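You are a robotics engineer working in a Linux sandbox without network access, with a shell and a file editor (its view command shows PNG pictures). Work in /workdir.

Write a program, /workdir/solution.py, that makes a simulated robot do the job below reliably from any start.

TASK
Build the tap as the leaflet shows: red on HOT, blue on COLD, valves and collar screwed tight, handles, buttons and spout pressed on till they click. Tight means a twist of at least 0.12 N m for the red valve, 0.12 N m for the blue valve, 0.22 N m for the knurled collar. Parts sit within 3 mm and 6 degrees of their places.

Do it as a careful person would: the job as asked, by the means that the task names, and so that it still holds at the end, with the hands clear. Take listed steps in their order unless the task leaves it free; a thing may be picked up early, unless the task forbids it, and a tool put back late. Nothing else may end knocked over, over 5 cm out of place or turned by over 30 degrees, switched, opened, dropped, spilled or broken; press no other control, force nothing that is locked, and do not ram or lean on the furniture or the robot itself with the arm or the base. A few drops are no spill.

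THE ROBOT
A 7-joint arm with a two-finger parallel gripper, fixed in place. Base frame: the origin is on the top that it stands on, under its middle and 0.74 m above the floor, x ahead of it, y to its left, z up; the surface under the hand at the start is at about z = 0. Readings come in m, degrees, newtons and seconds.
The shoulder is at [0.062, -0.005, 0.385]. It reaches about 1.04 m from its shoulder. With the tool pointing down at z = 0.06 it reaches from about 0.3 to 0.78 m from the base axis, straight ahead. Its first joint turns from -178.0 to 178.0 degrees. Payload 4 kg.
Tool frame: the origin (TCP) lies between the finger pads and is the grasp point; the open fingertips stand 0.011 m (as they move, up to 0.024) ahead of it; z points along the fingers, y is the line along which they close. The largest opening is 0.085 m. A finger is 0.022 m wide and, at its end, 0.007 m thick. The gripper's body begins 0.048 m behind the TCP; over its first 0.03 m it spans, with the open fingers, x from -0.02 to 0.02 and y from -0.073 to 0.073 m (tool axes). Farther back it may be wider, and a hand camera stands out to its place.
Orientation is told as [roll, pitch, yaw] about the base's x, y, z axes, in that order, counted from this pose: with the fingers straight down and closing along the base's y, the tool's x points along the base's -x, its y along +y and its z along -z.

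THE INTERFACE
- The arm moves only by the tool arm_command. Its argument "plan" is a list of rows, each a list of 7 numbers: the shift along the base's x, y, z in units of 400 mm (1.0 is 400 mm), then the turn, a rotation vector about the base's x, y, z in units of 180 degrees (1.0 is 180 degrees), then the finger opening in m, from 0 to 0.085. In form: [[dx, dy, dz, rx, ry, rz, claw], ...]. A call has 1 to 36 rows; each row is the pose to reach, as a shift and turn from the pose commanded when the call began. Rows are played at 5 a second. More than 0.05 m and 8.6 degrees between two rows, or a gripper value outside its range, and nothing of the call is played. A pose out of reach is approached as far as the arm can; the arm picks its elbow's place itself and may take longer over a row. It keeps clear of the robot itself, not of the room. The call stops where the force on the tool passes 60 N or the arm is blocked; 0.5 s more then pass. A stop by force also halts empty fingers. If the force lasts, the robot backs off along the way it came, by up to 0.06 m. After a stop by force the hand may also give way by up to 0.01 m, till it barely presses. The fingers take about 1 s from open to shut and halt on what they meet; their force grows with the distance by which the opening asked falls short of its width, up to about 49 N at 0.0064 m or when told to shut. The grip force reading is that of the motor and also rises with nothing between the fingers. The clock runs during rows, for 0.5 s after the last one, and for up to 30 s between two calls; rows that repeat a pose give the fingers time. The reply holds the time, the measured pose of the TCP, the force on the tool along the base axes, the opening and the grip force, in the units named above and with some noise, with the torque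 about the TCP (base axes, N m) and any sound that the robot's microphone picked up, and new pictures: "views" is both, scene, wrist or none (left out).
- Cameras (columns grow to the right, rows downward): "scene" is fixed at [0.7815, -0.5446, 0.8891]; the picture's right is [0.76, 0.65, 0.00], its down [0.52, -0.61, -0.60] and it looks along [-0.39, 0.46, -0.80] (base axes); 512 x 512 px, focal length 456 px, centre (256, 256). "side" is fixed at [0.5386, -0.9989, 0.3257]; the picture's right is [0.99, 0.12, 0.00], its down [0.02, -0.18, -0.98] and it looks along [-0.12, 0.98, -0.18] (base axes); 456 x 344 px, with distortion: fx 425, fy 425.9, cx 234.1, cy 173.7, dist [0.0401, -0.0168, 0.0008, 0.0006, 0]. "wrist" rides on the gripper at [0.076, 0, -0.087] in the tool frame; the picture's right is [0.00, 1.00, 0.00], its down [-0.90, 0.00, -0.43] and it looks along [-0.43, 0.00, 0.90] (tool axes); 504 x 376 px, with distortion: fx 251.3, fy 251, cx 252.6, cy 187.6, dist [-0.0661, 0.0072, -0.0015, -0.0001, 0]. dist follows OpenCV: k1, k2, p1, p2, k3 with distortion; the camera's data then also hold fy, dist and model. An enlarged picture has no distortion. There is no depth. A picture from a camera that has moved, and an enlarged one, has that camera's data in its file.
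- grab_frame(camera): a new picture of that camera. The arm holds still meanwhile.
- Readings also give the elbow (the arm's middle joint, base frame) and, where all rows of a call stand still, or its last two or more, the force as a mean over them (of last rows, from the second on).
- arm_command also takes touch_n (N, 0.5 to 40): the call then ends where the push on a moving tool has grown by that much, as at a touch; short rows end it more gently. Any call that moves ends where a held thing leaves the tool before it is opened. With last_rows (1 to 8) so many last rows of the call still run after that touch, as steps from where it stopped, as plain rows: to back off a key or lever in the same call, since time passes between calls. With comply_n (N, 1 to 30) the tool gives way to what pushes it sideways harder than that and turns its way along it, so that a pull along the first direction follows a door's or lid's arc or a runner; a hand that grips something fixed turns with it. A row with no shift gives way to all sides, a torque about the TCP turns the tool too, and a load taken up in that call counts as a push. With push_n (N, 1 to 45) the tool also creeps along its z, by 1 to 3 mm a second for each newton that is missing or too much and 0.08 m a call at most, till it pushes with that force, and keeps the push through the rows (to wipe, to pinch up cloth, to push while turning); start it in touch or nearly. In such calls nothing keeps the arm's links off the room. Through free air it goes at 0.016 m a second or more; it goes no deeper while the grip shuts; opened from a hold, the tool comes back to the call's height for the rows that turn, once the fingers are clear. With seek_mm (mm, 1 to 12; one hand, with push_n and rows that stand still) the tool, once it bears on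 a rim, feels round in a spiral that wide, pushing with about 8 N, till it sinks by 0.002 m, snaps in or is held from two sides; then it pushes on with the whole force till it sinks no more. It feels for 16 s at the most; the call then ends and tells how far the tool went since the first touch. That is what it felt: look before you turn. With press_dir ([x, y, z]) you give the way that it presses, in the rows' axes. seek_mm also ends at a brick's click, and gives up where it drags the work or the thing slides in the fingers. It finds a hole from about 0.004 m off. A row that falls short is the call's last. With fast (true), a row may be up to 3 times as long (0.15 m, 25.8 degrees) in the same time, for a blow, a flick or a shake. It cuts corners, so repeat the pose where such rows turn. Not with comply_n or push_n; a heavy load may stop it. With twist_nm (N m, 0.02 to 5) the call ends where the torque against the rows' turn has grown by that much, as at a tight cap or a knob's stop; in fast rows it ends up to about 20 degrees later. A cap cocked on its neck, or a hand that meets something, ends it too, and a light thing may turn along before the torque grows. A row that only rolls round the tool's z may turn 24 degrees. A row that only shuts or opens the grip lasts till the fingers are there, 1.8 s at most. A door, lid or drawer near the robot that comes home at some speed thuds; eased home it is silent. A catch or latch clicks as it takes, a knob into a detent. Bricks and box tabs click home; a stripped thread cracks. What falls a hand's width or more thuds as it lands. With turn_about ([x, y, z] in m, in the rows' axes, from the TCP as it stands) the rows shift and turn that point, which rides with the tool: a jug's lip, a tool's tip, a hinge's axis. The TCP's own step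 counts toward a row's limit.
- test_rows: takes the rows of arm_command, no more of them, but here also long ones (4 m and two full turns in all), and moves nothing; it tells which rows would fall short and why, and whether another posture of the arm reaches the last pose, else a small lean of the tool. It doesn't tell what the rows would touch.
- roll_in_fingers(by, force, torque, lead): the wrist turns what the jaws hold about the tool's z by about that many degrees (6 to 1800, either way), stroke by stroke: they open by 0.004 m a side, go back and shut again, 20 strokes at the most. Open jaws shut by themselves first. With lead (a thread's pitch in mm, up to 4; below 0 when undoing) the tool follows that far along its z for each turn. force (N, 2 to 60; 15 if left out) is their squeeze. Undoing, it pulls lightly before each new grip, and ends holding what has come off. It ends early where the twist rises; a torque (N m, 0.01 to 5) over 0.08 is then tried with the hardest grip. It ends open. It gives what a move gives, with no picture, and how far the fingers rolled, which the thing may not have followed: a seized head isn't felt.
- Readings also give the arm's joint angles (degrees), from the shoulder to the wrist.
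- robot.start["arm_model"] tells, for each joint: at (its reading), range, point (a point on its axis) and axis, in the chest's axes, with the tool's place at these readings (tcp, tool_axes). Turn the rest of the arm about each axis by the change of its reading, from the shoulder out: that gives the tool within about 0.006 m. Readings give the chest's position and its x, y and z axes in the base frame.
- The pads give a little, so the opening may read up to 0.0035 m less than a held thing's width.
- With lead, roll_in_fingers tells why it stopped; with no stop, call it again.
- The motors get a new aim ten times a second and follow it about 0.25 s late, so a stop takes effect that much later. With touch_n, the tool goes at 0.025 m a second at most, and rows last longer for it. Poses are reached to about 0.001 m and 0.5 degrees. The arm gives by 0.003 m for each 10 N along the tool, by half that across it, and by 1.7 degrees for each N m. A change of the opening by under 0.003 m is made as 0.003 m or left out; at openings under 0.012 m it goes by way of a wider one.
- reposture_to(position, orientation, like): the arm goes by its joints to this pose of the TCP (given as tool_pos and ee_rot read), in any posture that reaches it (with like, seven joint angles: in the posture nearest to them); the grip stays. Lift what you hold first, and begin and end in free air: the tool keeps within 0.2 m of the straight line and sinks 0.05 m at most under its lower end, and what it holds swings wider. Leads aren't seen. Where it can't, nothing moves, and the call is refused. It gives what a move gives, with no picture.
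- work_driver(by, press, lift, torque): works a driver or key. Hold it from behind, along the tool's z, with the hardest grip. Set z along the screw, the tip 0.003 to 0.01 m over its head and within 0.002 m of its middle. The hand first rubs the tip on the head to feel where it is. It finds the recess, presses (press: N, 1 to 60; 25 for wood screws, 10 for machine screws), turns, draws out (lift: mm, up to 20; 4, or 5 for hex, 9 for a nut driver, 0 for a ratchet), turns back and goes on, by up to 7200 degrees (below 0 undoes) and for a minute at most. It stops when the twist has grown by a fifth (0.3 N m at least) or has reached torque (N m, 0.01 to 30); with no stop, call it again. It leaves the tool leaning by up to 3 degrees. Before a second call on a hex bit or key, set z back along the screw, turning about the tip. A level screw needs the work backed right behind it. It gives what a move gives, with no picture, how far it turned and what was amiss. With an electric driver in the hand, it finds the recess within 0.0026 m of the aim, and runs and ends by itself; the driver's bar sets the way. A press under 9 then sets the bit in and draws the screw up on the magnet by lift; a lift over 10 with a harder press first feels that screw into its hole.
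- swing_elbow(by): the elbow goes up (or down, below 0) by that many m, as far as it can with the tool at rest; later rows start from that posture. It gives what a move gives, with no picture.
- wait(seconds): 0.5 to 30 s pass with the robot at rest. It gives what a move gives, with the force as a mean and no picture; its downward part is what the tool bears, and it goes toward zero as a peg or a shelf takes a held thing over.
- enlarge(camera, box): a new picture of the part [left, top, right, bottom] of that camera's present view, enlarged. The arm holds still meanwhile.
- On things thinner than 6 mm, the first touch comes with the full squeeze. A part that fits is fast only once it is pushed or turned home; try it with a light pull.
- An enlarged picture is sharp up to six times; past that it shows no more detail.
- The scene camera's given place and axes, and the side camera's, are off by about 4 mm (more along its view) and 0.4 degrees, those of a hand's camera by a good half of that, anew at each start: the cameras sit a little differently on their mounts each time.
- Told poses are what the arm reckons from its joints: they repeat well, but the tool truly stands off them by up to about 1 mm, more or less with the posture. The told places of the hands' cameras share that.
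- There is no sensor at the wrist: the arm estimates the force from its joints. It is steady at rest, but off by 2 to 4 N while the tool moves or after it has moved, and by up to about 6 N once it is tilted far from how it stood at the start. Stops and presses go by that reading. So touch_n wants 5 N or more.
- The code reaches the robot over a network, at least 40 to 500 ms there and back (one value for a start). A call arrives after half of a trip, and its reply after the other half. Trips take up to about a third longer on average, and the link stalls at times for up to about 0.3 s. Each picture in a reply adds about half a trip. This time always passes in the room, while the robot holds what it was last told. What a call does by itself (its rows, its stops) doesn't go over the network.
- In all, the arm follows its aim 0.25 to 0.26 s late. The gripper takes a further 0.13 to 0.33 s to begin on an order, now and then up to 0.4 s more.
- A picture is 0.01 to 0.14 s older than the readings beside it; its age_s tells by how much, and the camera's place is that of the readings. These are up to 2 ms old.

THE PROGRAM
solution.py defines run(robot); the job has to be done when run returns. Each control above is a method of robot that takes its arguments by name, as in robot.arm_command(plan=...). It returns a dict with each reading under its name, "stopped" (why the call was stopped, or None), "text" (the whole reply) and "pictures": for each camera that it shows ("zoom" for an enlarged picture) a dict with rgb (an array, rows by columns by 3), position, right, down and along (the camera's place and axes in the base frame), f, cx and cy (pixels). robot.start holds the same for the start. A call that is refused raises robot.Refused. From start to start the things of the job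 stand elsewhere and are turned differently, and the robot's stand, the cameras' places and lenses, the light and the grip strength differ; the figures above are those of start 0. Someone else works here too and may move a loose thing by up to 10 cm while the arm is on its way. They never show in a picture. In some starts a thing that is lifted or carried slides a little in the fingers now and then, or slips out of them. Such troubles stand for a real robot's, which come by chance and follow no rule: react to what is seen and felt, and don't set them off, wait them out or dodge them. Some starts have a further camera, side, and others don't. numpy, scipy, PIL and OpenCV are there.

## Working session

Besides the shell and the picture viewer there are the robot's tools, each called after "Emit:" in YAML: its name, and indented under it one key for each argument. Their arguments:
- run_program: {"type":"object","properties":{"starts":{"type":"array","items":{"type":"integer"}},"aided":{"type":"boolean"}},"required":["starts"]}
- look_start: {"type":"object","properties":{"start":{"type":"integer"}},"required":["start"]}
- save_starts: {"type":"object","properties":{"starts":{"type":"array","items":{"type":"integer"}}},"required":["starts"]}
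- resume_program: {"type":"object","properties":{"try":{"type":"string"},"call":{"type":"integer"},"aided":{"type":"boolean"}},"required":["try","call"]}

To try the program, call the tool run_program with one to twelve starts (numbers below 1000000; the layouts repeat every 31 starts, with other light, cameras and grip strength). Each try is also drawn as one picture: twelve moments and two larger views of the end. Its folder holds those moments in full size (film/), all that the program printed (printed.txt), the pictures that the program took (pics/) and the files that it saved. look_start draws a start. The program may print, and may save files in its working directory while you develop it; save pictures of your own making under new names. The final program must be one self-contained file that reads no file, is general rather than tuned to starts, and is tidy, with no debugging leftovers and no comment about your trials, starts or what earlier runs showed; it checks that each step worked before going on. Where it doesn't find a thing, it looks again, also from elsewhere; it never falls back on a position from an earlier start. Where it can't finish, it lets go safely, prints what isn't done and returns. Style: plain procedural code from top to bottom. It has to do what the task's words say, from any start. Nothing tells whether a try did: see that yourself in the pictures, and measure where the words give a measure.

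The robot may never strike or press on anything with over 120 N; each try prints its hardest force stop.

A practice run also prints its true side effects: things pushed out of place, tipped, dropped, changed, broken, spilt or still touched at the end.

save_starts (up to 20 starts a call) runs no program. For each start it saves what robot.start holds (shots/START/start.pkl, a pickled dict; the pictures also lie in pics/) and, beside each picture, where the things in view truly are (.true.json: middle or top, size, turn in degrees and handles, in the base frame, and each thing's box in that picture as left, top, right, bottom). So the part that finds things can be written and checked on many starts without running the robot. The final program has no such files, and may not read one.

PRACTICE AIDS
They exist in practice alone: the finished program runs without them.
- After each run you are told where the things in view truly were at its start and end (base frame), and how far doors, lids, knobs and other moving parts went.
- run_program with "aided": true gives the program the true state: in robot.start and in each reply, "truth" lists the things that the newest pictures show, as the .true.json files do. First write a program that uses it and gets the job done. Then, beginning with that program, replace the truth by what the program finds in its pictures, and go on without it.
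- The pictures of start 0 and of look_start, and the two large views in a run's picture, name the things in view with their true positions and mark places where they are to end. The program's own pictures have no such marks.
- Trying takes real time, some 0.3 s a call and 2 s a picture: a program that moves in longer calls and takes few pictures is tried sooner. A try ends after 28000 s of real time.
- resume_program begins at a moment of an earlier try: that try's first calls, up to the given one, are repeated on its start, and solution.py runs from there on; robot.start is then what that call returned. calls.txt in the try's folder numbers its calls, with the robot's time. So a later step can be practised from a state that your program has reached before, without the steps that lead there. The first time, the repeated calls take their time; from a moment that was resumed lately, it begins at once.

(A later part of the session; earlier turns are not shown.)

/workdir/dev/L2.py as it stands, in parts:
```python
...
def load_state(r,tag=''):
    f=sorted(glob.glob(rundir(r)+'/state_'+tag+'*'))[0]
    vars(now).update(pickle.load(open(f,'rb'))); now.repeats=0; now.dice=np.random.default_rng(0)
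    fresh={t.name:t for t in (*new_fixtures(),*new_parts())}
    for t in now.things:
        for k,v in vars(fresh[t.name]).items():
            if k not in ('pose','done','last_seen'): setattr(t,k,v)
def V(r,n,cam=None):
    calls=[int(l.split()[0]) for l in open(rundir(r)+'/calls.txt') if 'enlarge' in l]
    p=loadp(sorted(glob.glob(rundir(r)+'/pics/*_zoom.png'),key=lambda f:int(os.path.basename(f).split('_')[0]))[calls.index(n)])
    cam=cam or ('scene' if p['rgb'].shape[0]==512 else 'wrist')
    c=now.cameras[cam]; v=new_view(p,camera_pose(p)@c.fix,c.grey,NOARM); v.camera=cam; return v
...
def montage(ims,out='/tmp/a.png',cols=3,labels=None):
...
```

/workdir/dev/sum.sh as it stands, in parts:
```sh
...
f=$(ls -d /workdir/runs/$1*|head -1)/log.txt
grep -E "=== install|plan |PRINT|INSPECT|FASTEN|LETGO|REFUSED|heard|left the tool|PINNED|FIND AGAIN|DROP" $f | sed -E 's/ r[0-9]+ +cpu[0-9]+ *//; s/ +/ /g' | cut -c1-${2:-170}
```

```bash
cd /workdir; f() { awk "/=== install $2/,/=== end $2/" runs/$1/log.txt | grep -E "PRINT|INSPECT|LETGO|PINNED|plan |FASTEN|left the tool|hold \[" | sed -E 's/ r[0-9]+ +cpu[0-9]+ *//; s/ +/ /g; s/J \[[^]]*\]//' | cut -c1-165; echo; }; f 056_start152 "blue button"; f 053_start138 liner; f 053_start139 liner;  f 056_start149 liner
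```

```text
[ 922 c391] plan blue button on COLD tool (127.7 93.2 31.2 | yaw 5.7 tilt 15.0) camup -0.26 width 0.019 open 0.035  
[ 938 c404] hold [ 4.4 -0.9 31.7] [-0.259 0.002 -0.966]
[ 941 c406] LETGO blue button on COLD (90.0 0.0 112.0 | yaw -0.0 tilt 0.0)
[ 946 c411] INSPECT blue button on COLD (89.9 0.0 111.0 | yaw 6.6 tilt 0.4)
[ 951 c414] INSPECT blue button on COLD (89.8 0.0 111.0 | yaw 5.7 tilt 0.2)
[ 957 c417] INSPECT blue button on COLD (89.8 0.3 111.4 | yaw 6.6 tilt 0.0)
[ 957 c417] PRINT blue button on COLD: it does not sit right
[ 957 c417] plan blue button on COLD tool (87.2 2.3 142.5 | yaw 141.6 tilt 15.0) camup -0.26 width 0.019 open 0.035  
[ 970 c429] hold [ 4.7 1.7 31.2] [-0.253 0.002 -0.968]
[ 973 c431] LETGO blue button on COLD (90.0 -0.0 112.0 | yaw 0.0 tilt 0.0)
[ 977 c436] INSPECT blue button on COLD (89.6 0.2 111.1 | yaw -1.1 tilt 0.2)
[ 985 c440] FASTEN blue button on COLD True (89.6 0.2 110.4 | yaw -1.1 tilt 0.2)
[ 987 c443] INSPECT blue button on COLD (89.6 0.3 110.6 | yaw -1.0 tilt 0.1)

[ 737 c344] plan liner tool (-18.3 124.3 47.4 | yaw 30.8 tilt 15.0) camup -0.26 width 0.032 open 0.048  
[ 754 c358] hold [ 8.5 0.6 44.9] [-0.259 -0.002 -0.966]
[ 757 c360] LETGO liner (0.0 0.0 79.0 | yaw -45.0 tilt 0.0)
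[ 762 c365] INSPECT liner (0.0 0.0 79.0 | yaw -45.0 tilt 0.0)
[ 768 c368] INSPECT liner (0.0 0.0 79.0 | yaw -45.0 tilt 0.0)
[ 771 c371] INSPECT liner (0.0 0.0 79.0 | yaw -45.0 tilt 0.0)
[ 771 c371] PRINT liner: it is not on its column
[ 790 c379] PINNED liner None 
[ 813 c388] PINNED liner (array([ -61.8, -115.4, 15.4]), '(-61.9 -115.5 31.0 | yaw -100.0 tilt 179.5)') 
[ 813 c388] plan liner tool (-55.4 -113.2 38.7 | yaw 20.2 tilt 30.0) camup -0.50 width 0.0258 open 0.041800000000000004  detour
[ 855 c402] hold [-2.5 -0. 10. ] [ 0.502 -0.002 0.865]
[ 860 c404] LETGO liner (-6.8 -164.5 15.8 | yaw -25.1 tilt 90.2)
[ 879 c413] PINNED liner (array([ -1.6, -153.3, 15. ]), '(-7.8 -167.5 13.0 | yaw 156.4 tilt 82.6)') 
[ 879 c413] plan liner tool (6.4 -135.1 37.3 | yaw -113.6 tilt 30.0) camup 0.50 width 0.032 open 0.048  
[ 916 c430] hold [17.5 0.1 42.4] [-0.8 -0.004 -0.6 ]
[ 918 c433] hold [17.3 -0.1 42.5] [-0.8 -0.005 -0.6 ]
[ 921 c435] LETGO liner (0.0 0.0 79.0 | yaw 105.0 tilt 0.0)
[ 934 c443] INSPECT liner (0.0 0.0 79.0 | yaw 105.0 tilt 0.0)
[ 939 c446] INSPECT liner (0.0 0.0 79.0 | yaw 105.0 tilt 0.0)
[ 944 c449] INSPECT liner (0.0 0.0 79.0 | yaw 105.0 tilt 0.0)
[ 944 c449] PRINT liner: it is not on its column
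[ 955 c456] PINNED liner None 
[ 979 c465] PINNED liner (array([83. , 85.6, 14.6]), '(83.1 85.5 -1.0 | yaw -49.7 tilt 0.5)') 
[ 979 c465] plan liner tool (85.7 87.2 46.5 | yaw -154.8 tilt 15.0) camup 0.26 width 0.032 open 0.048  
[ 992 c469] plan liner tool (82.8 85.1 44.3 | yaw -131.7 tilt 0.4) camup 0.00 width 0.032 open 0.048  
[1007 c483] hold [ 0.3 -0.7 44.8] [ 0.004 -0.002 -1. ]
[1011 c485] LETGO liner (-0.0 0.0 79.0 | yaw -60.0 tilt 0.0)
[1015 c490] INSPECT liner (-0.0 -0.2 78.8 | yaw -59.4 tilt 0.5)
[1022 c494] FASTEN liner True (-0.0 -0.2 59.6 | yaw -59.4 tilt 0.5)
[1024 c497] INSPECT liner (0.4 -0.5 59.1 | yaw -59.5 tilt 0.6)

[ 709 c300] plan liner tool (175.7 -216.4 46.5 | yaw 19.9 tilt 15.0) camup 0.26 width 0.032 open 0.048  
[ 731 c315] hold [-6.8 0.3 43.4] [ 0.262 -0.007 -0.965]
[ 734 c317] LETGO liner (0.0 0.0 79.0 | yaw 15.0 tilt 0.0)
[ 740 c322] INSPECT liner (0.6 0.0 78.3 | yaw 14.0 tilt 0.6)
[ 748 c326] . arm_c 2 (0.3 -0.0 160.0 | yaw 75.0 tilt 0.1) w17.9 F [ 2.4 0.4 -0.2]  >> stopped in row 2: the held thing left the tool; the commanded pose is now the 
[ 748 c326] PRINT liner: stopped in row 2: the held thing left the tool; the commanded pose is now the measured one
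[ 750 c329] INSPECT liner (0.6 -0.5 59.1 | yaw 14.2 tilt 0.2)
[ 757 c333] . arm_c 2 (-0.6 0.6 159.8 | yaw 75.1 tilt 0.2) w17.7 F [ 0.5 1.1 -1.4]  >> stopped in row 2: the held thing left the tool; the commanded pose is now the 
[ 757 c333] PRINT liner: stopped in row 2: the held thing left the tool; the commanded pose is now the measured one
[ 760 c336] INSPECT liner (0.8 -0.3 59.1 | yaw 14.5 tilt 0.6)
[ 769 c342] FASTEN liner True (0.8 -0.3 60.7 | yaw 14.5 tilt 0.6)
[ 772 c345] INSPECT liner (0.8 -0.2 59.5 | yaw 14.6 tilt 0.6)

[ 831 c305] plan liner tool (304.7 -84.2 47.1 | yaw -21.5 tilt 15.0) camup 0.26 width 0.032 open 0.048  
[ 865 c322] hold [-8.9 0.1 46.5] [ 0.253 0.001 -0.967]
[ 870 c324] LETGO liner (0.0 0.0 79.0 | yaw -105.0 tilt 0.0)
[ 877 c329] INSPECT liner (-0.0 -0.1 79.3 | yaw -106.2 tilt 1.0)
[ 886 c333] . arm_c 2 (0.5 0.4 160.5 | yaw -74.6 tilt 0.3) w18.1 F [-0.2 -0.4 -1.2]  >> stopped in row 2: the held thing left the tool; the commanded pose is now the
[ 886 c333] PRINT liner: stopped in row 2: the held thing left the tool; the commanded pose is now the measured one
[ 889 c336] INSPECT liner (0.2 -0.4 59.4 | yaw -106.3 tilt 0.1)
[ 898 c340] FASTEN liner True (0.2 -0.4 60.4 | yaw -106.3 tilt 0.1)
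[ 902 c343] INSPECT liner (0.3 -0.2 59.3 | yaw -106.6 tilt 0.2)
```

```bash
cd /workdir; awk "/=== install liner/,/=== end liner/" runs/053_start138/log.txt | grep -E " c(35[6-9]|36[0-5]|43[2-9]|44[0-3]) " | grep -v "look \[\|like\|route" | sed -E 's/ r[0-9]+ +cpu[0-9]+ *//; s/ +/ /g; s/J \[[^]]*\]//' | cut -c1-220; cat > /tmp/v1.py <<'E'
exec(open('/workdir/dev/L2.py').read())
r='053_start138'; load_state(r,'08')
ns=[358,365,433,443]
montage([V(r,n).rgb for n in ns],cols=2,labels=ns)
E
python /tmp/v1.py
```

```text
[ 754 c356] . arm_c 1 (3.3 2.0 159.3 | yaw 30.1 tilt 15.1) w30.8 F [-0.5 0.9 -0.1]  
[ 754 c357] hold before [ 9.1 0. 46.8] [-0.26 -0.001 -0.966]
[ 754 c358] fit #239 c358 edges 0.56 moved [ 0.5 -0.3 2.1] [-0.1 -0.1 0. ]
[ 754 c358] fit #241 c358 edges 0.20 moved [ 0.5 1.6 -0.6] [ 3.9 -1. -0.1]
[ 754 c358] hold [ 8.5 0.6 44.9] [-0.259 -0.002 -0.966]
[ 754 c358] fit #242 c357 edges 0.52 moved [0.2 0.1 0. ] [0. 0. 0.]
[ 756 c359] . arm_c 1 (2.5 1.8 131.8 | yaw 30.1 tilt 15.2) w30.8 F [-0.9 1. -0.3]  
[ 757 c360] . arm_c 6 (3.7 2.3 122.6 | yaw 30.1 tilt 15.1) w30.8 F [-0.6 0.5 2.6]  {'touch_n': 10} 
[ 757 c360] LETGO liner (0.0 0.0 79.0 | yaw -45.0 tilt 0.0)
[ 759 c361] . arm_c 1 (2.7 2.9 121.4 | yaw 30.1 tilt 15.1) w46.8 F [-0.7 0.2 0.9]  >> heard: thud
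[ 760 c362] . arm_c 3 (3.1 2.4 166.6 | yaw 30.1 tilt 15.0) w46.8 F [-1.2 -1.7 0.5]  
[ 761 c363] . arm_c 1 (3.3 2.5 166.7 | yaw 30.1 tilt 15.0) w49.5 F [-1.1 -1.6 0.3]  
[ 762 c364] . arm_c 2 (0.2 0.9 160.4 | yaw 30.2 tilt 0.1) w49.5 F [0. 0.3 1.3]  
[ 762 c365] fit #243 c365 edges 0.60 moved [-0.2 -0.4 0. ] [0. 0. 0.]
[ 762 c365] fit #244 c365 edges 0.05 moved [-0.2 0.3 -1. ] [-0.1 -0.1 -0.2]
[ 762 c365] fit #245 c365 edges 0.03 moved [-0.2 0.8 -1.4] [-0.8 -0.1 -0. ]
[ 762 c365] fit #246 c365 edges 0.05 moved [-0.1 -0.2 0.3] [ 0.4 -0.1 -0.1]
[ 762 c365] INSPECT liner (0.0 0.0 79.0 | yaw -45.0 tilt 0.0)
[ 918 c432] hold before [17.5 0.1 42.4] [-0.8 -0.004 -0.6 ]
[ 918 c433] fit #325 c433 edges 0.67 moved [0.3 0. 0.2] [0. 0. 0.1]
[ 918 c433] hold [17.3 -0.1 42.5] [-0.8 -0.005 -0.6 ]
[ 918 c433] fit #326 c432 edges 0.63 moved [-1.8 -0.6 0. ] [0. 0. 0.]
[ 919 c434] . arm_c 1 (-25.1 -5.3 125.2 | yaw -164.9 tilt 53.0) w31.2 F [1.7 1.8 1.3]  
[ 921 c435] . arm_c 5 (-24.4 -4.8 120.3 | yaw -164.8 tilt 53.2) w31.2 F [0.4 0.4 1.7]  {'touch_n': 10} >> stopped in row 5: the force on the tool changed by as much as was asked; the commanded pose now lies on the row's 
[ 921 c435] LETGO liner (0.0 0.0 79.0 | yaw 105.0 tilt 0.0)
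[ 922 c436] . arm_c 1 (-24.4 -4.8 120.2 | yaw -164.8 tilt 53.2) w46.8 F [0.4 0.5 1.4]  >> heard: thud
[ 923 c437] . arm_c 3 (-25.0 -4.6 165.8 | yaw -164.8 tilt 53.2) w46.8 F [1. 2.8 1.8]  
[ 925 c438] . arm_c 1 (-25.1 -4.7 164.9 | yaw -164.8 tilt 53.2) w49.9 F [1.2 3. 2. ]  
[ 926 c439] . arm_c 2 (-24.9 -4.4 245.4 | yaw -165.0 tilt 53.0) w49.9 F [0.5 2.2 2.2]  
[ 930 c440] . repos 0 (-50.5 78.9 181.7 | yaw -165.7 tilt 32.2) w49.9 F [0.4 1.7 0.6]  
[ 934 c441] . repos 0 (0.6 1.3 159.6 | yaw -164.9 tilt 0.1) w49.9 F [-0.4 -0.1 -0.1]  
[ 934 c442] . arm_c 1 (-0.2 0.1 159.8 | yaw -164.9 tilt 0.1) w49.9 F [-0.4 0. -0.1]  
[ 934 c443] fit #327 c443 edges 0.59 moved [-0.2 0.3 0. ] [0. 0. 0.]
[ 934 c443] fit #328 c443 edges 0.02 moved [-0. 0.1 0.1] [-0.1 -0.1 -0. ]
[ 934 c443] fit #329 c443 edges 0.09 moved [-0.2 -0.6 -0.4] [-1.4 0.1 0.1]
[ 934 c443] fit #330 c443 edges 0.03 moved [-0.4 -0.2 -0.6] [ 0.3 -0.4 -0.2]
[ 934 c443] INSPECT liner (0.0 0.0 79.0 | yaw 105.0 tilt 0.0)
```

View /tmp/a.png

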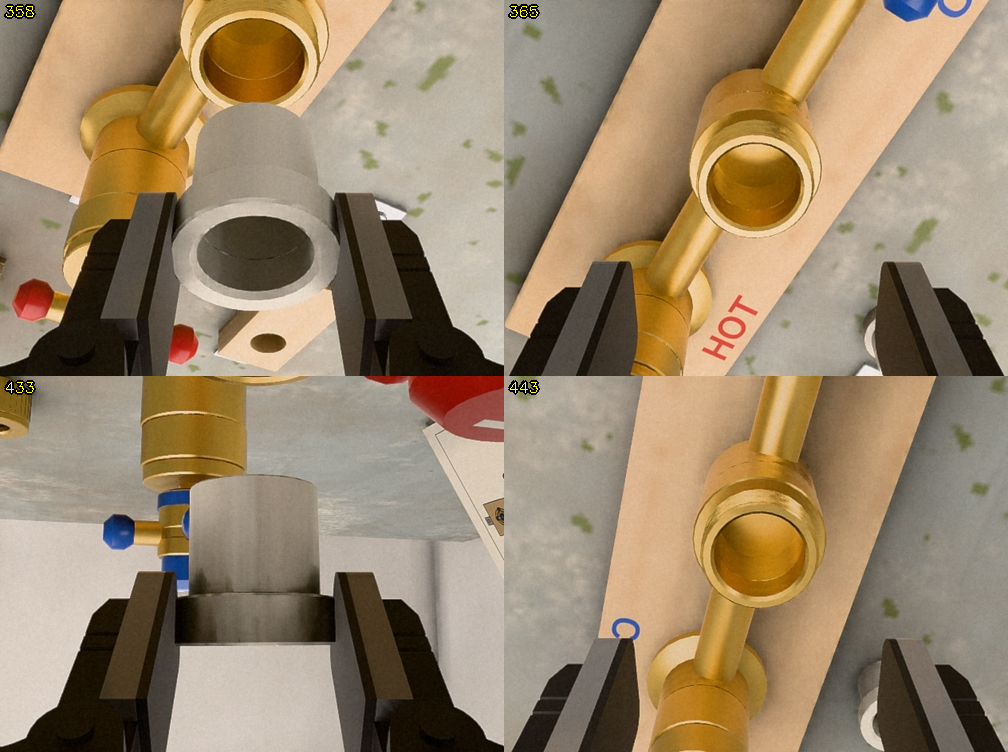

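```bash
cd /workdir && wc -l src/*.py && cat src/g_job.py
```

```text
  223 src/a_geo.py
  287 src/b_see.py
  113 src/c_things.py
  391 src/d_arm.py
  282 src/e_look.py
  219 src/f_plan.py
  350 src/g_job.py
   43 src/h_run.py
 1908 total


# ---------------------------------------------------------------- handling a part

def with_letter(view, part, pose):
    """A button's pose with x along its letter's right; other parts keep theirs."""
    if part.kind != 'button':
        return pose
    degrees, sureness = letter_turn(view, pose, part.paint)
    return pose @ turn(Z, wrapped(degrees, 360 / len(part.spins))) if sureness > 0.5 else pose


def lose(part, reason):
    part.last_seen, part.pose = now.tool[:3, 3] if now.held else centre_of(part), None
    now.held = None
    raise Mishap(reason)


def close_views(part, pose, border):
    """Close views of a part. The wrist camera sees the spout edge on, so for that the scene camera looks too."""
    cameras = ('wrist', 'scene') if part.kind == 'spout' else ('wrist',)
    return [look(camera, centre_of(part, pose), part.size + border) for camera in cameras]


def look_again(part):
    """Measure a loose part from close by."""
    views = close_views(part, part.pose, 0.04)
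    score, pose = examine(views, part, [part.pose], 0.012)
    if score < LIKE_ENOUGH:
        lose(part, 'it is not where it was')
    part.pose = with_letter(views[0], part, pose)


def reach_down(tool, way=Z):
    for _ in range(3):
        move(tool, step=0.005, touch_n=12)
        if now.stop or miss(tool) < 2 * MM:
            break
    if miss(tool) > 3 * MM:
        move(shift(LIFT * way) @ tool)
        raise Mishap('the fingers met something on the way down')


def drag_clear(part):
    """Draw a part that has no room for the fingers away from what stands round it."""
    tool, joints, slide = plan_drag(part) or (None, None, None)
    if tool is None:
        lose(part, 'there is no room to grip it')
    set_fingers(0)
    travel(drawn_back(tool), joints)
    settle(lifted(tool, 0.01))
    move(lifted(tool, -6 * MM), step=2 * MM, touch_n=6)
    move(lifted(now.aim, -2.5 * MM))
    move(shift(slide) @ now.aim, step=4 * MM, touch_n=20)
    move(lifted(now.aim, 0.012))
    move(drawn_back(shift(slide) @ tool))
    pin_down(part, centre_of(part) + slide)


def pick_up(part):
    for _ in range(4):
        grip, planned = plan_pick(part), part.pose
        if not grip:
            return drag_clear(part)
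        spread_fingers(grip.opening)
        travel(shift(LIFT * grip.way) @ part.pose @ inverse(grip.hold), grip.joints)
        look_again(part)
        if part.kind == 'button':
            grip.hold = grip.hold @ turn(Z, heading((inverse(planned) @ part.pose)[:, 0]))
        tool, others = part.pose @ inverse(grip.hold), obstacles(part)
        targets = (part.detour, LIFT) if part.detour else seats(part)
        opening = finger_room(tool, now.joints, grip.width, LIFT, carry(part.pose, part.points), others, grip.way)[1]
        if (opening and miss(shift(LIFT * grip.way) @ tool) < 0.012
                and choose_put(part, grip.hold, grip.width, *targets, now.joints, others)[1]):
            break
    else:
        raise Mishap('no grip suits it')
    set_fingers(opening)
    settle(shift(0.03 * grip.way) @ tool)
    reach_down(tool, grip.way)
    set_fingers(0)
    if not -5 * MM < now.width - grip.width < 2.5 * MM:
        set_fingers(opening)
        move(shift(LIFT * grip.way) @ tool)
        raise Mishap('the fingers did not close on it')
    now.held, now.hold, now.held_width = part, inverse(now.tool) @ part.pose, now.width
    now.tries, now.clicked = 0, False
    now.hold[1, 3] = grip.hold[1, 3]
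    room = KDTree(others).query(carry(lifted(part.pose, LIFT), part.points))[0].min()
    move(lifted(tool, LIFT if room > 5 * MM or part.kind == 'spout' else 0.03), step=0.02)


def check_hold(part):
    if now.width < 3 * MM:
        lose(part, 'it slipped out of the fingers')


def measure_hold(part, more_views=()):
    """See how the part truly sits between the fingers. Returns whether it could be made out."""
    def fitted(pose, play):
        play = [3 * MM] * 3 + [3] * 3 if part.kind == 'spout' else play
        return fit([*views, *more_views], part.mesh, pose, play, 2 * MM, now.tool, other_meshes(part))

    check_hold(part)
    expected = now.tool @ now.hold
    views = close_views(part, expected, 0.02)
    pose, edges = fitted(expected, [2 * MM, MM, MM, 1, 2, 1])
    if edges < 0.6:
        pads = carry(now.tool, (0, 0, fingertip(now.width) - 8 * MM))
        turned_poses = [turn_about(pads, now.tool[:3, 1], degrees) @ expected for degrees in range(-40, 41, 5)]
        slides = grid(1.5 * MM, 0.014)[:, [0, 2, 1]] @ now.tool[:3, :3].T
        slid = search(views, part.rough, turned_poses, part.step / 2, slides)[0][1]
        slid = refined(views, part, slid)[1] if part.kind == 'spout' else slid
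        slid, found = fitted(slid, [3 * MM, MM, 3 * MM, 1, 6, 2])
        pose, edges = (slid, found) if found > edges + 0.03 else (pose, edges)
    if edges > 0.35:
        now.hold = inverse(now.tool) @ with_letter(views[0], part, pose)
    return edges > 0.35


def column_in(view, part):
    """The tap's pose, corrected by where this view shows the column that a part goes on."""
    below = [other for other in now.parts if other.done and other.x == part.x]
    stack = joined(column_mesh(part.x / MM, 32),
                   *[placed(other.mesh, inverse(now.tap.pose) @ other.pose) for other in below])
    pose, edges = fit([view], stack, now.tap.pose, [MM, MM, 0.1 * MM, 0, 0, 0], 1.5 * MM,
                      others=other_meshes(now.tap, *below))
    return pose if edges > 0.3 else now.tap.pose


def let_go(part, opening, rise):
    """Ease off, open the fingers and lift the hand."""
    ease_off()
    part.pose, now.held = now.tool @ now.hold, None
    set_fingers(opening)
    move(shift(rise * way_off(part, now.aim)) @ now.aim, step=0.02)


def put_on_table(part):
    """Put the held part down on a free spot: as planned, else upright, else as it lay."""
    def choices():
        yield part.detour
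        for spot in free_spots(part, others):
            if part.kind not in ('valve', 'spout'):
                yield table_poses(part, now.tool @ now.hold, spot, now.tool[:3, 1], 0)
            yield table_poses(part, part.pose, spot)

    check_hold(part)
    others = obstacles()
    puts = (choose_put(part, now.hold, now.held_width, targets, LIFT, now.joints, others)[1] for targets in choices())
    put = next(filter(None, puts), None)
    if not put:
        raise Mishap('there is no room to put it down')
    travel(lifted(put.target, LIFT) @ inverse(now.hold), put.joints)
    measure_hold(part)
    tool = put.target @ inverse(now.hold)
    move(lifted(tool, 0.015))
    move(lifted(tool, -4 * MM), step=2 * MM, touch_n=6)
    check_hold(part)
    let_go(part, put.opening, LIFT)
    part.last_seen, part.pose = centre_of(part), None


def press_home(deep_enough=-math.inf):
    """Push harder and harder on what the hand bears on, till it clicks or the hand is that low.

    An earlier click does not end this, for a part can also click as it drops into its bore.
    """
    earlier, now.clicked = now.clicked, False
    for force in (30, 45, 45, None):
        if force:
            push_down(force)
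        else:
            move(lifted(now.aim, -3 * MM), step=MM, touch_n=12)
        if now.clicked or now.tool[2, 3] < deep_enough:
            break
    now.clicked = now.clicked or earlier


def line_up(part, put):
    """Hover over the column till the wrist camera shows the part right above it. Returns the tool's pose to go to."""
    travel(lifted(put.target, put.rise) @ inverse(now.hold), put.joints)
    for _ in range(3):
        view = look('wrist', carry(now.tap.pose, (part.x, 0, stack_top(part) - 0.005)), 0.085)
        if not measure_hold(part, [view]):
            raise Mishap('it cannot be made out between the fingers')
        target = column_in(view, part) @ inverse(now.tap.pose) @ put.target
        tool = target @ inverse(now.hold)
        put.opening = finger_room(tool, now.joints, now.held_width, put.rise, carry(target, part.points), obstacles(),
                                  way_off(part, tool))[1]
        if miss(lifted(tool, put.rise)) > 0.02 or not put.opening:
            break
        if miss(lifted(tool, put.rise)) < 4 * MM:
            return tool
        move(lifted(tool, put.rise))
    raise Mishap('it sits differently in the fingers')


def put_on_tap(part, put):
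    """Lower the held part on to its column. A button is only set down, for it must click with one even push.

    The spout is pressed home at once, in the grip, which may slide down it meanwhile.
    """
    tool, slack = line_up(part, put), 2.5 * MM if part.kind in ('button', 'liner') else 6 * MM
    settle(lifted(tool, put.rise - 0.026))
    move(lifted(tool, 0.5 * MM if part.kind == 'button' else -3 * MM), step=2 * MM, touch_n=10)
    check_hold(part)
    if now.tool[2, 3] - tool[2, 3] > slack:
        push_down(12, seek_mm=4)
    if now.tool[2, 3] - tool[2, 3] > slack:
        move(lifted(tool, put.rise), step=0.02)
        raise Mishap('it does not go on')
    if part.kind == 'spout':
        press_home()
    now.hold = inverse(now.tool) @ lifted(put.target, part.home - part.landing if part.kind == 'spout' else 0)
    let_go(part, put.opening, max(put.rise, 0.045))


def deliver(part):
    """Take the held part to the tap or, where this grip will not do, to the table."""
    check_hold(part)
    now.tries += 1
    put = choose_put(part, now.hold, now.held_width, *seats(part), now.joints, obstacles())[1]
    if put and now.tries <= 3 and not part.detour:
        put_on_tap(part, put)
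    else:
        put_on_table(part)
        pin_down(part, part.last_seen)


def stand_over(part, turned_by=0):
    """Bring the open hand upright over a part on the tap."""
    spread_fingers(max(now.opening, 0.05))
    above = carry(now.tap.pose, (part.x, 0, carry(part.pose, part.points)[:, 2].max() + 0.05))
    turns = np.arange(-180, 180, 15)
    go_to_any([hand_pose(above, heading(now.tool[:, 0]) + turned_by + more) for more in turns], abs(turns) / 100)


def inspect(part):
    """Measure how a part sits on its column."""
    views = close_views(part, lifted(part.pose, -0.01), 0.05)
    tap = column_in(views[0], part)
    spins = range(0, 60, 15) if part.kind == 'valve' else [0]
    guesses = [lifted(part.pose, rise) @ turn(Z, spin) for spin in spins for rise in (0, 3 * MM, -3 * MM)]
    score, pose = best_first(likeness(views, part, guess, [MM, MM, 2 * MM, 2, 2, 5], 2 * MM) for guess in guesses)[0]
    if score > LIKE_ENOUGH:
        part.pose = now.tap.pose @ inverse(tap) @ with_letter(views[0], part, pose)
    return score > LIKE_ENOUGH


def sits(part, height):
    """Whether a part stands on its column, rightly turned and no higher than that."""
    if part.pose is None or now.held:
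        return False
    pose = inverse(now.tap.pose @ shift(part.x, 0, 0)) @ part.pose
    twist = abs(wrapped(heading(pose[:, 0]), 360 / len(part.spins))) if part.spins is not ROUND else 0
    return (norm(pose[:2, 3]) < 3 * MM and part.home - 6 * MM < pose[2, 3] < height
            and angle_between(pose[:3, 2], Z) < 6 and twist < 4)


def seen_to_sit(part, height):
    """Look at a part on the tap, and in doubt from other sides too."""
    seen = False
    for turned_by in (0, 60, 60):
        stand_over(part, turned_by)
        if inspect(part):
            seen = True
            if sits(part, height):
                return True
    if not seen:
        lose(part, 'it is not on its column')
    return False


def screw_tight(part):
    width, tips, torque = (0.0277, 23 * MM, 0.35) if part.kind == 'valve' else (0.043, 10 * MM, 0.45)
    set_fingers(width + 0.016)
    tool = hand_pose(carry(now.tap.pose, (part.x, 0, 0)), heading(now.aim[:, 0]))
    tool[2, 3] = part.pose[2, 3] + tips + fingertip(width)
    settle(lifted(tool, 0.025))
    reach_down(tool)
    stops = 0
    for _ in range(8):
        command('roll_in_fingers', by=90 if stops else 720, force=30, torque=torque, lead=1.5)
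        now.opening = now.width
        stops = stops + 1 if 'twist' in (now.stop or '') else 0
        if stops == 2:
            break
    part.pose = lifted(part.pose, now.tool[2, 3] - tool[2, 3])
    move(lifted(now.aim, 0.06))
    return stops == 2


def press_on(part):
    """Press on a part with the fingertips. The liner is home without a click."""
    opening = 0.021 if part.kind == 'liner' else 0
    set_fingers(opening)
    top = part.home + part.mesh['faces'][..., 2].max()
    tool = hand_pose(carry(now.tap.pose, (part.x, 0, top + fingertip(opening))), heading(now.aim[:, 0]))
    settle(lifted(tool, part.landing - part.home + 0.005))
    press_home(tool[2, 3] + 1.5 * MM if part.kind == 'liner' else -math.inf)
    proud = now.tool[2, 3] - tool[2, 3]
    part.pose = lifted(part.pose, now.tap.pose[2, 3] + part.home + proud - part.pose[2, 3])
    move(lifted(now.aim, 0.06))
    return proud < 3 * MM if part.kind == 'liner' else now.clicked


def fasten(part):
    """Returns whether the part was felt or heard to be fast."""
    if part.kind in ('valve', 'collar'):
        return screw_tight(part)
    if part.kind in ('handle', 'button', 'liner'):
        return press_on(part)
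    return part.kind == 'shroud' or now.clicked


def fetch(part):
    """Pick a part up and put it on the tap, or first on a better spot."""
    if not now.held:
        pick_up(part)
    if now.held:
        deliver(part)


def install(part):
    """Do one step of the leaflet, trying again after each mishap."""
    mishaps = []
    for attempt in range(24):
        now.repeats = max(mishaps.count(mishaps[-1]) - 1 if mishaps else 0, attempt // 4)
        if now.repeats > 7:
            break
        try:
            if part.pose is None:
                back_off()
                spread_fingers(0.085)
                find_again(part)
            if not sits(part, part.landing + 3 * MM) or part.kind == 'spout' and not now.clicked:
                fetch(part)
            if part.pose is None or not on_column(part, carry(part.pose, 0.03 * Z)):
                continue
            if not seen_to_sit(part, part.landing + 3 * MM):
                raise Mishap('it does not sit right')
            if not fasten(part) or not seen_to_sit(part, part.home + 3.3 * MM):
                raise Mishap('it is not home')
            spin = heading((inverse(now.tap.pose) @ part.pose)[:, 0])
            part.pose, part.done = now.tap.pose @ shift(part.x, 0, part.home) @ turn(Z, spin), True
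            return
        except Mishap as mishap:
            print(f'{part.name}: {mishap}')
            mishaps.append(str(mishap))
```

```bash
cd /workdir && cat src/h_run.py && cat dev/mk.sh dev/sum.sh && ls runs | tail -15; ps aux | grep sweep | head
```

```text
# ---------------------------------------------------------------- the job

def begin(robot):
    now.robot, now.clicked, now.held, now.hold, now.opening = robot, False, None, None, 0.085
    take_readings(robot.start)
    now.aim, now.aim_weight, now.repeats, now.dice = now.tool, 2, 0, np.random.default_rng(0)
    now.cameras = {name: new_camera(name, robot.start['pictures'][name]) for name in ('scene', 'wrist')}
    now.tap, now.leaflet, now.rack, now.holder = new_fixtures()
    now.parts = new_parts()
    now.things = [now.tap, now.leaflet, now.rack, now.holder, *now.parts]


def build():
    for part in now.parts:
        install(part)
        if not part.done:
            break


def withdraw():
    """Set down what is still held and take the hand up and away."""
    if now.held:
        try:
            put_on_table(now.held)
        except Mishap:
            if now.held:
                move(lifted(now.aim, -now.tool[2, 3]), step=0.01, touch_n=6)
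                let_go(now.held, now.width + 0.016, LIFT)
    back_off()


def run(robot):
    begin(robot)
    for stage in (get_to_know_the_table, build, withdraw):
        try:
            if stage is not build or now.tap.pose is not None:
                stage()
        except Mishap as mishap:
            print(mishap)
    missing = [part.name for part in now.parts if not part.done]
    print('Not done: ' + ', '.join(missing) if missing else 'The tap is built.')
#!/bin/bash
cd /workdir; cat src/*.py dev/hooks.py "$@" > solution.py; python -m py_compile solution.py && wc -l solution.py
#!/bin/bash
# short view of a run's log
f=$(ls -d /workdir/runs/$1*|head -1)/log.txt
grep -E "=== install|plan |PRINT|INSPECT|FASTEN|LETGO|REFUSED|heard|left the tool|PINNED|FIND AGAIN|DROP" $f | sed -E 's/ r[0-9]+ +cpu[0-9]+ *//; s/ +/ /g' | cut -c1-${2:-170}
053_start148
054_start143
055_start148
056_start109
056_start110
056_start111
056_start112
056_start117
056_start149
056_start150
056_start151
056_start152
056_start153
056_start154
056_start167
agent    18338  0.0  0.0   4320  2608 ?        S    11:14   0:00 grep sweep
```

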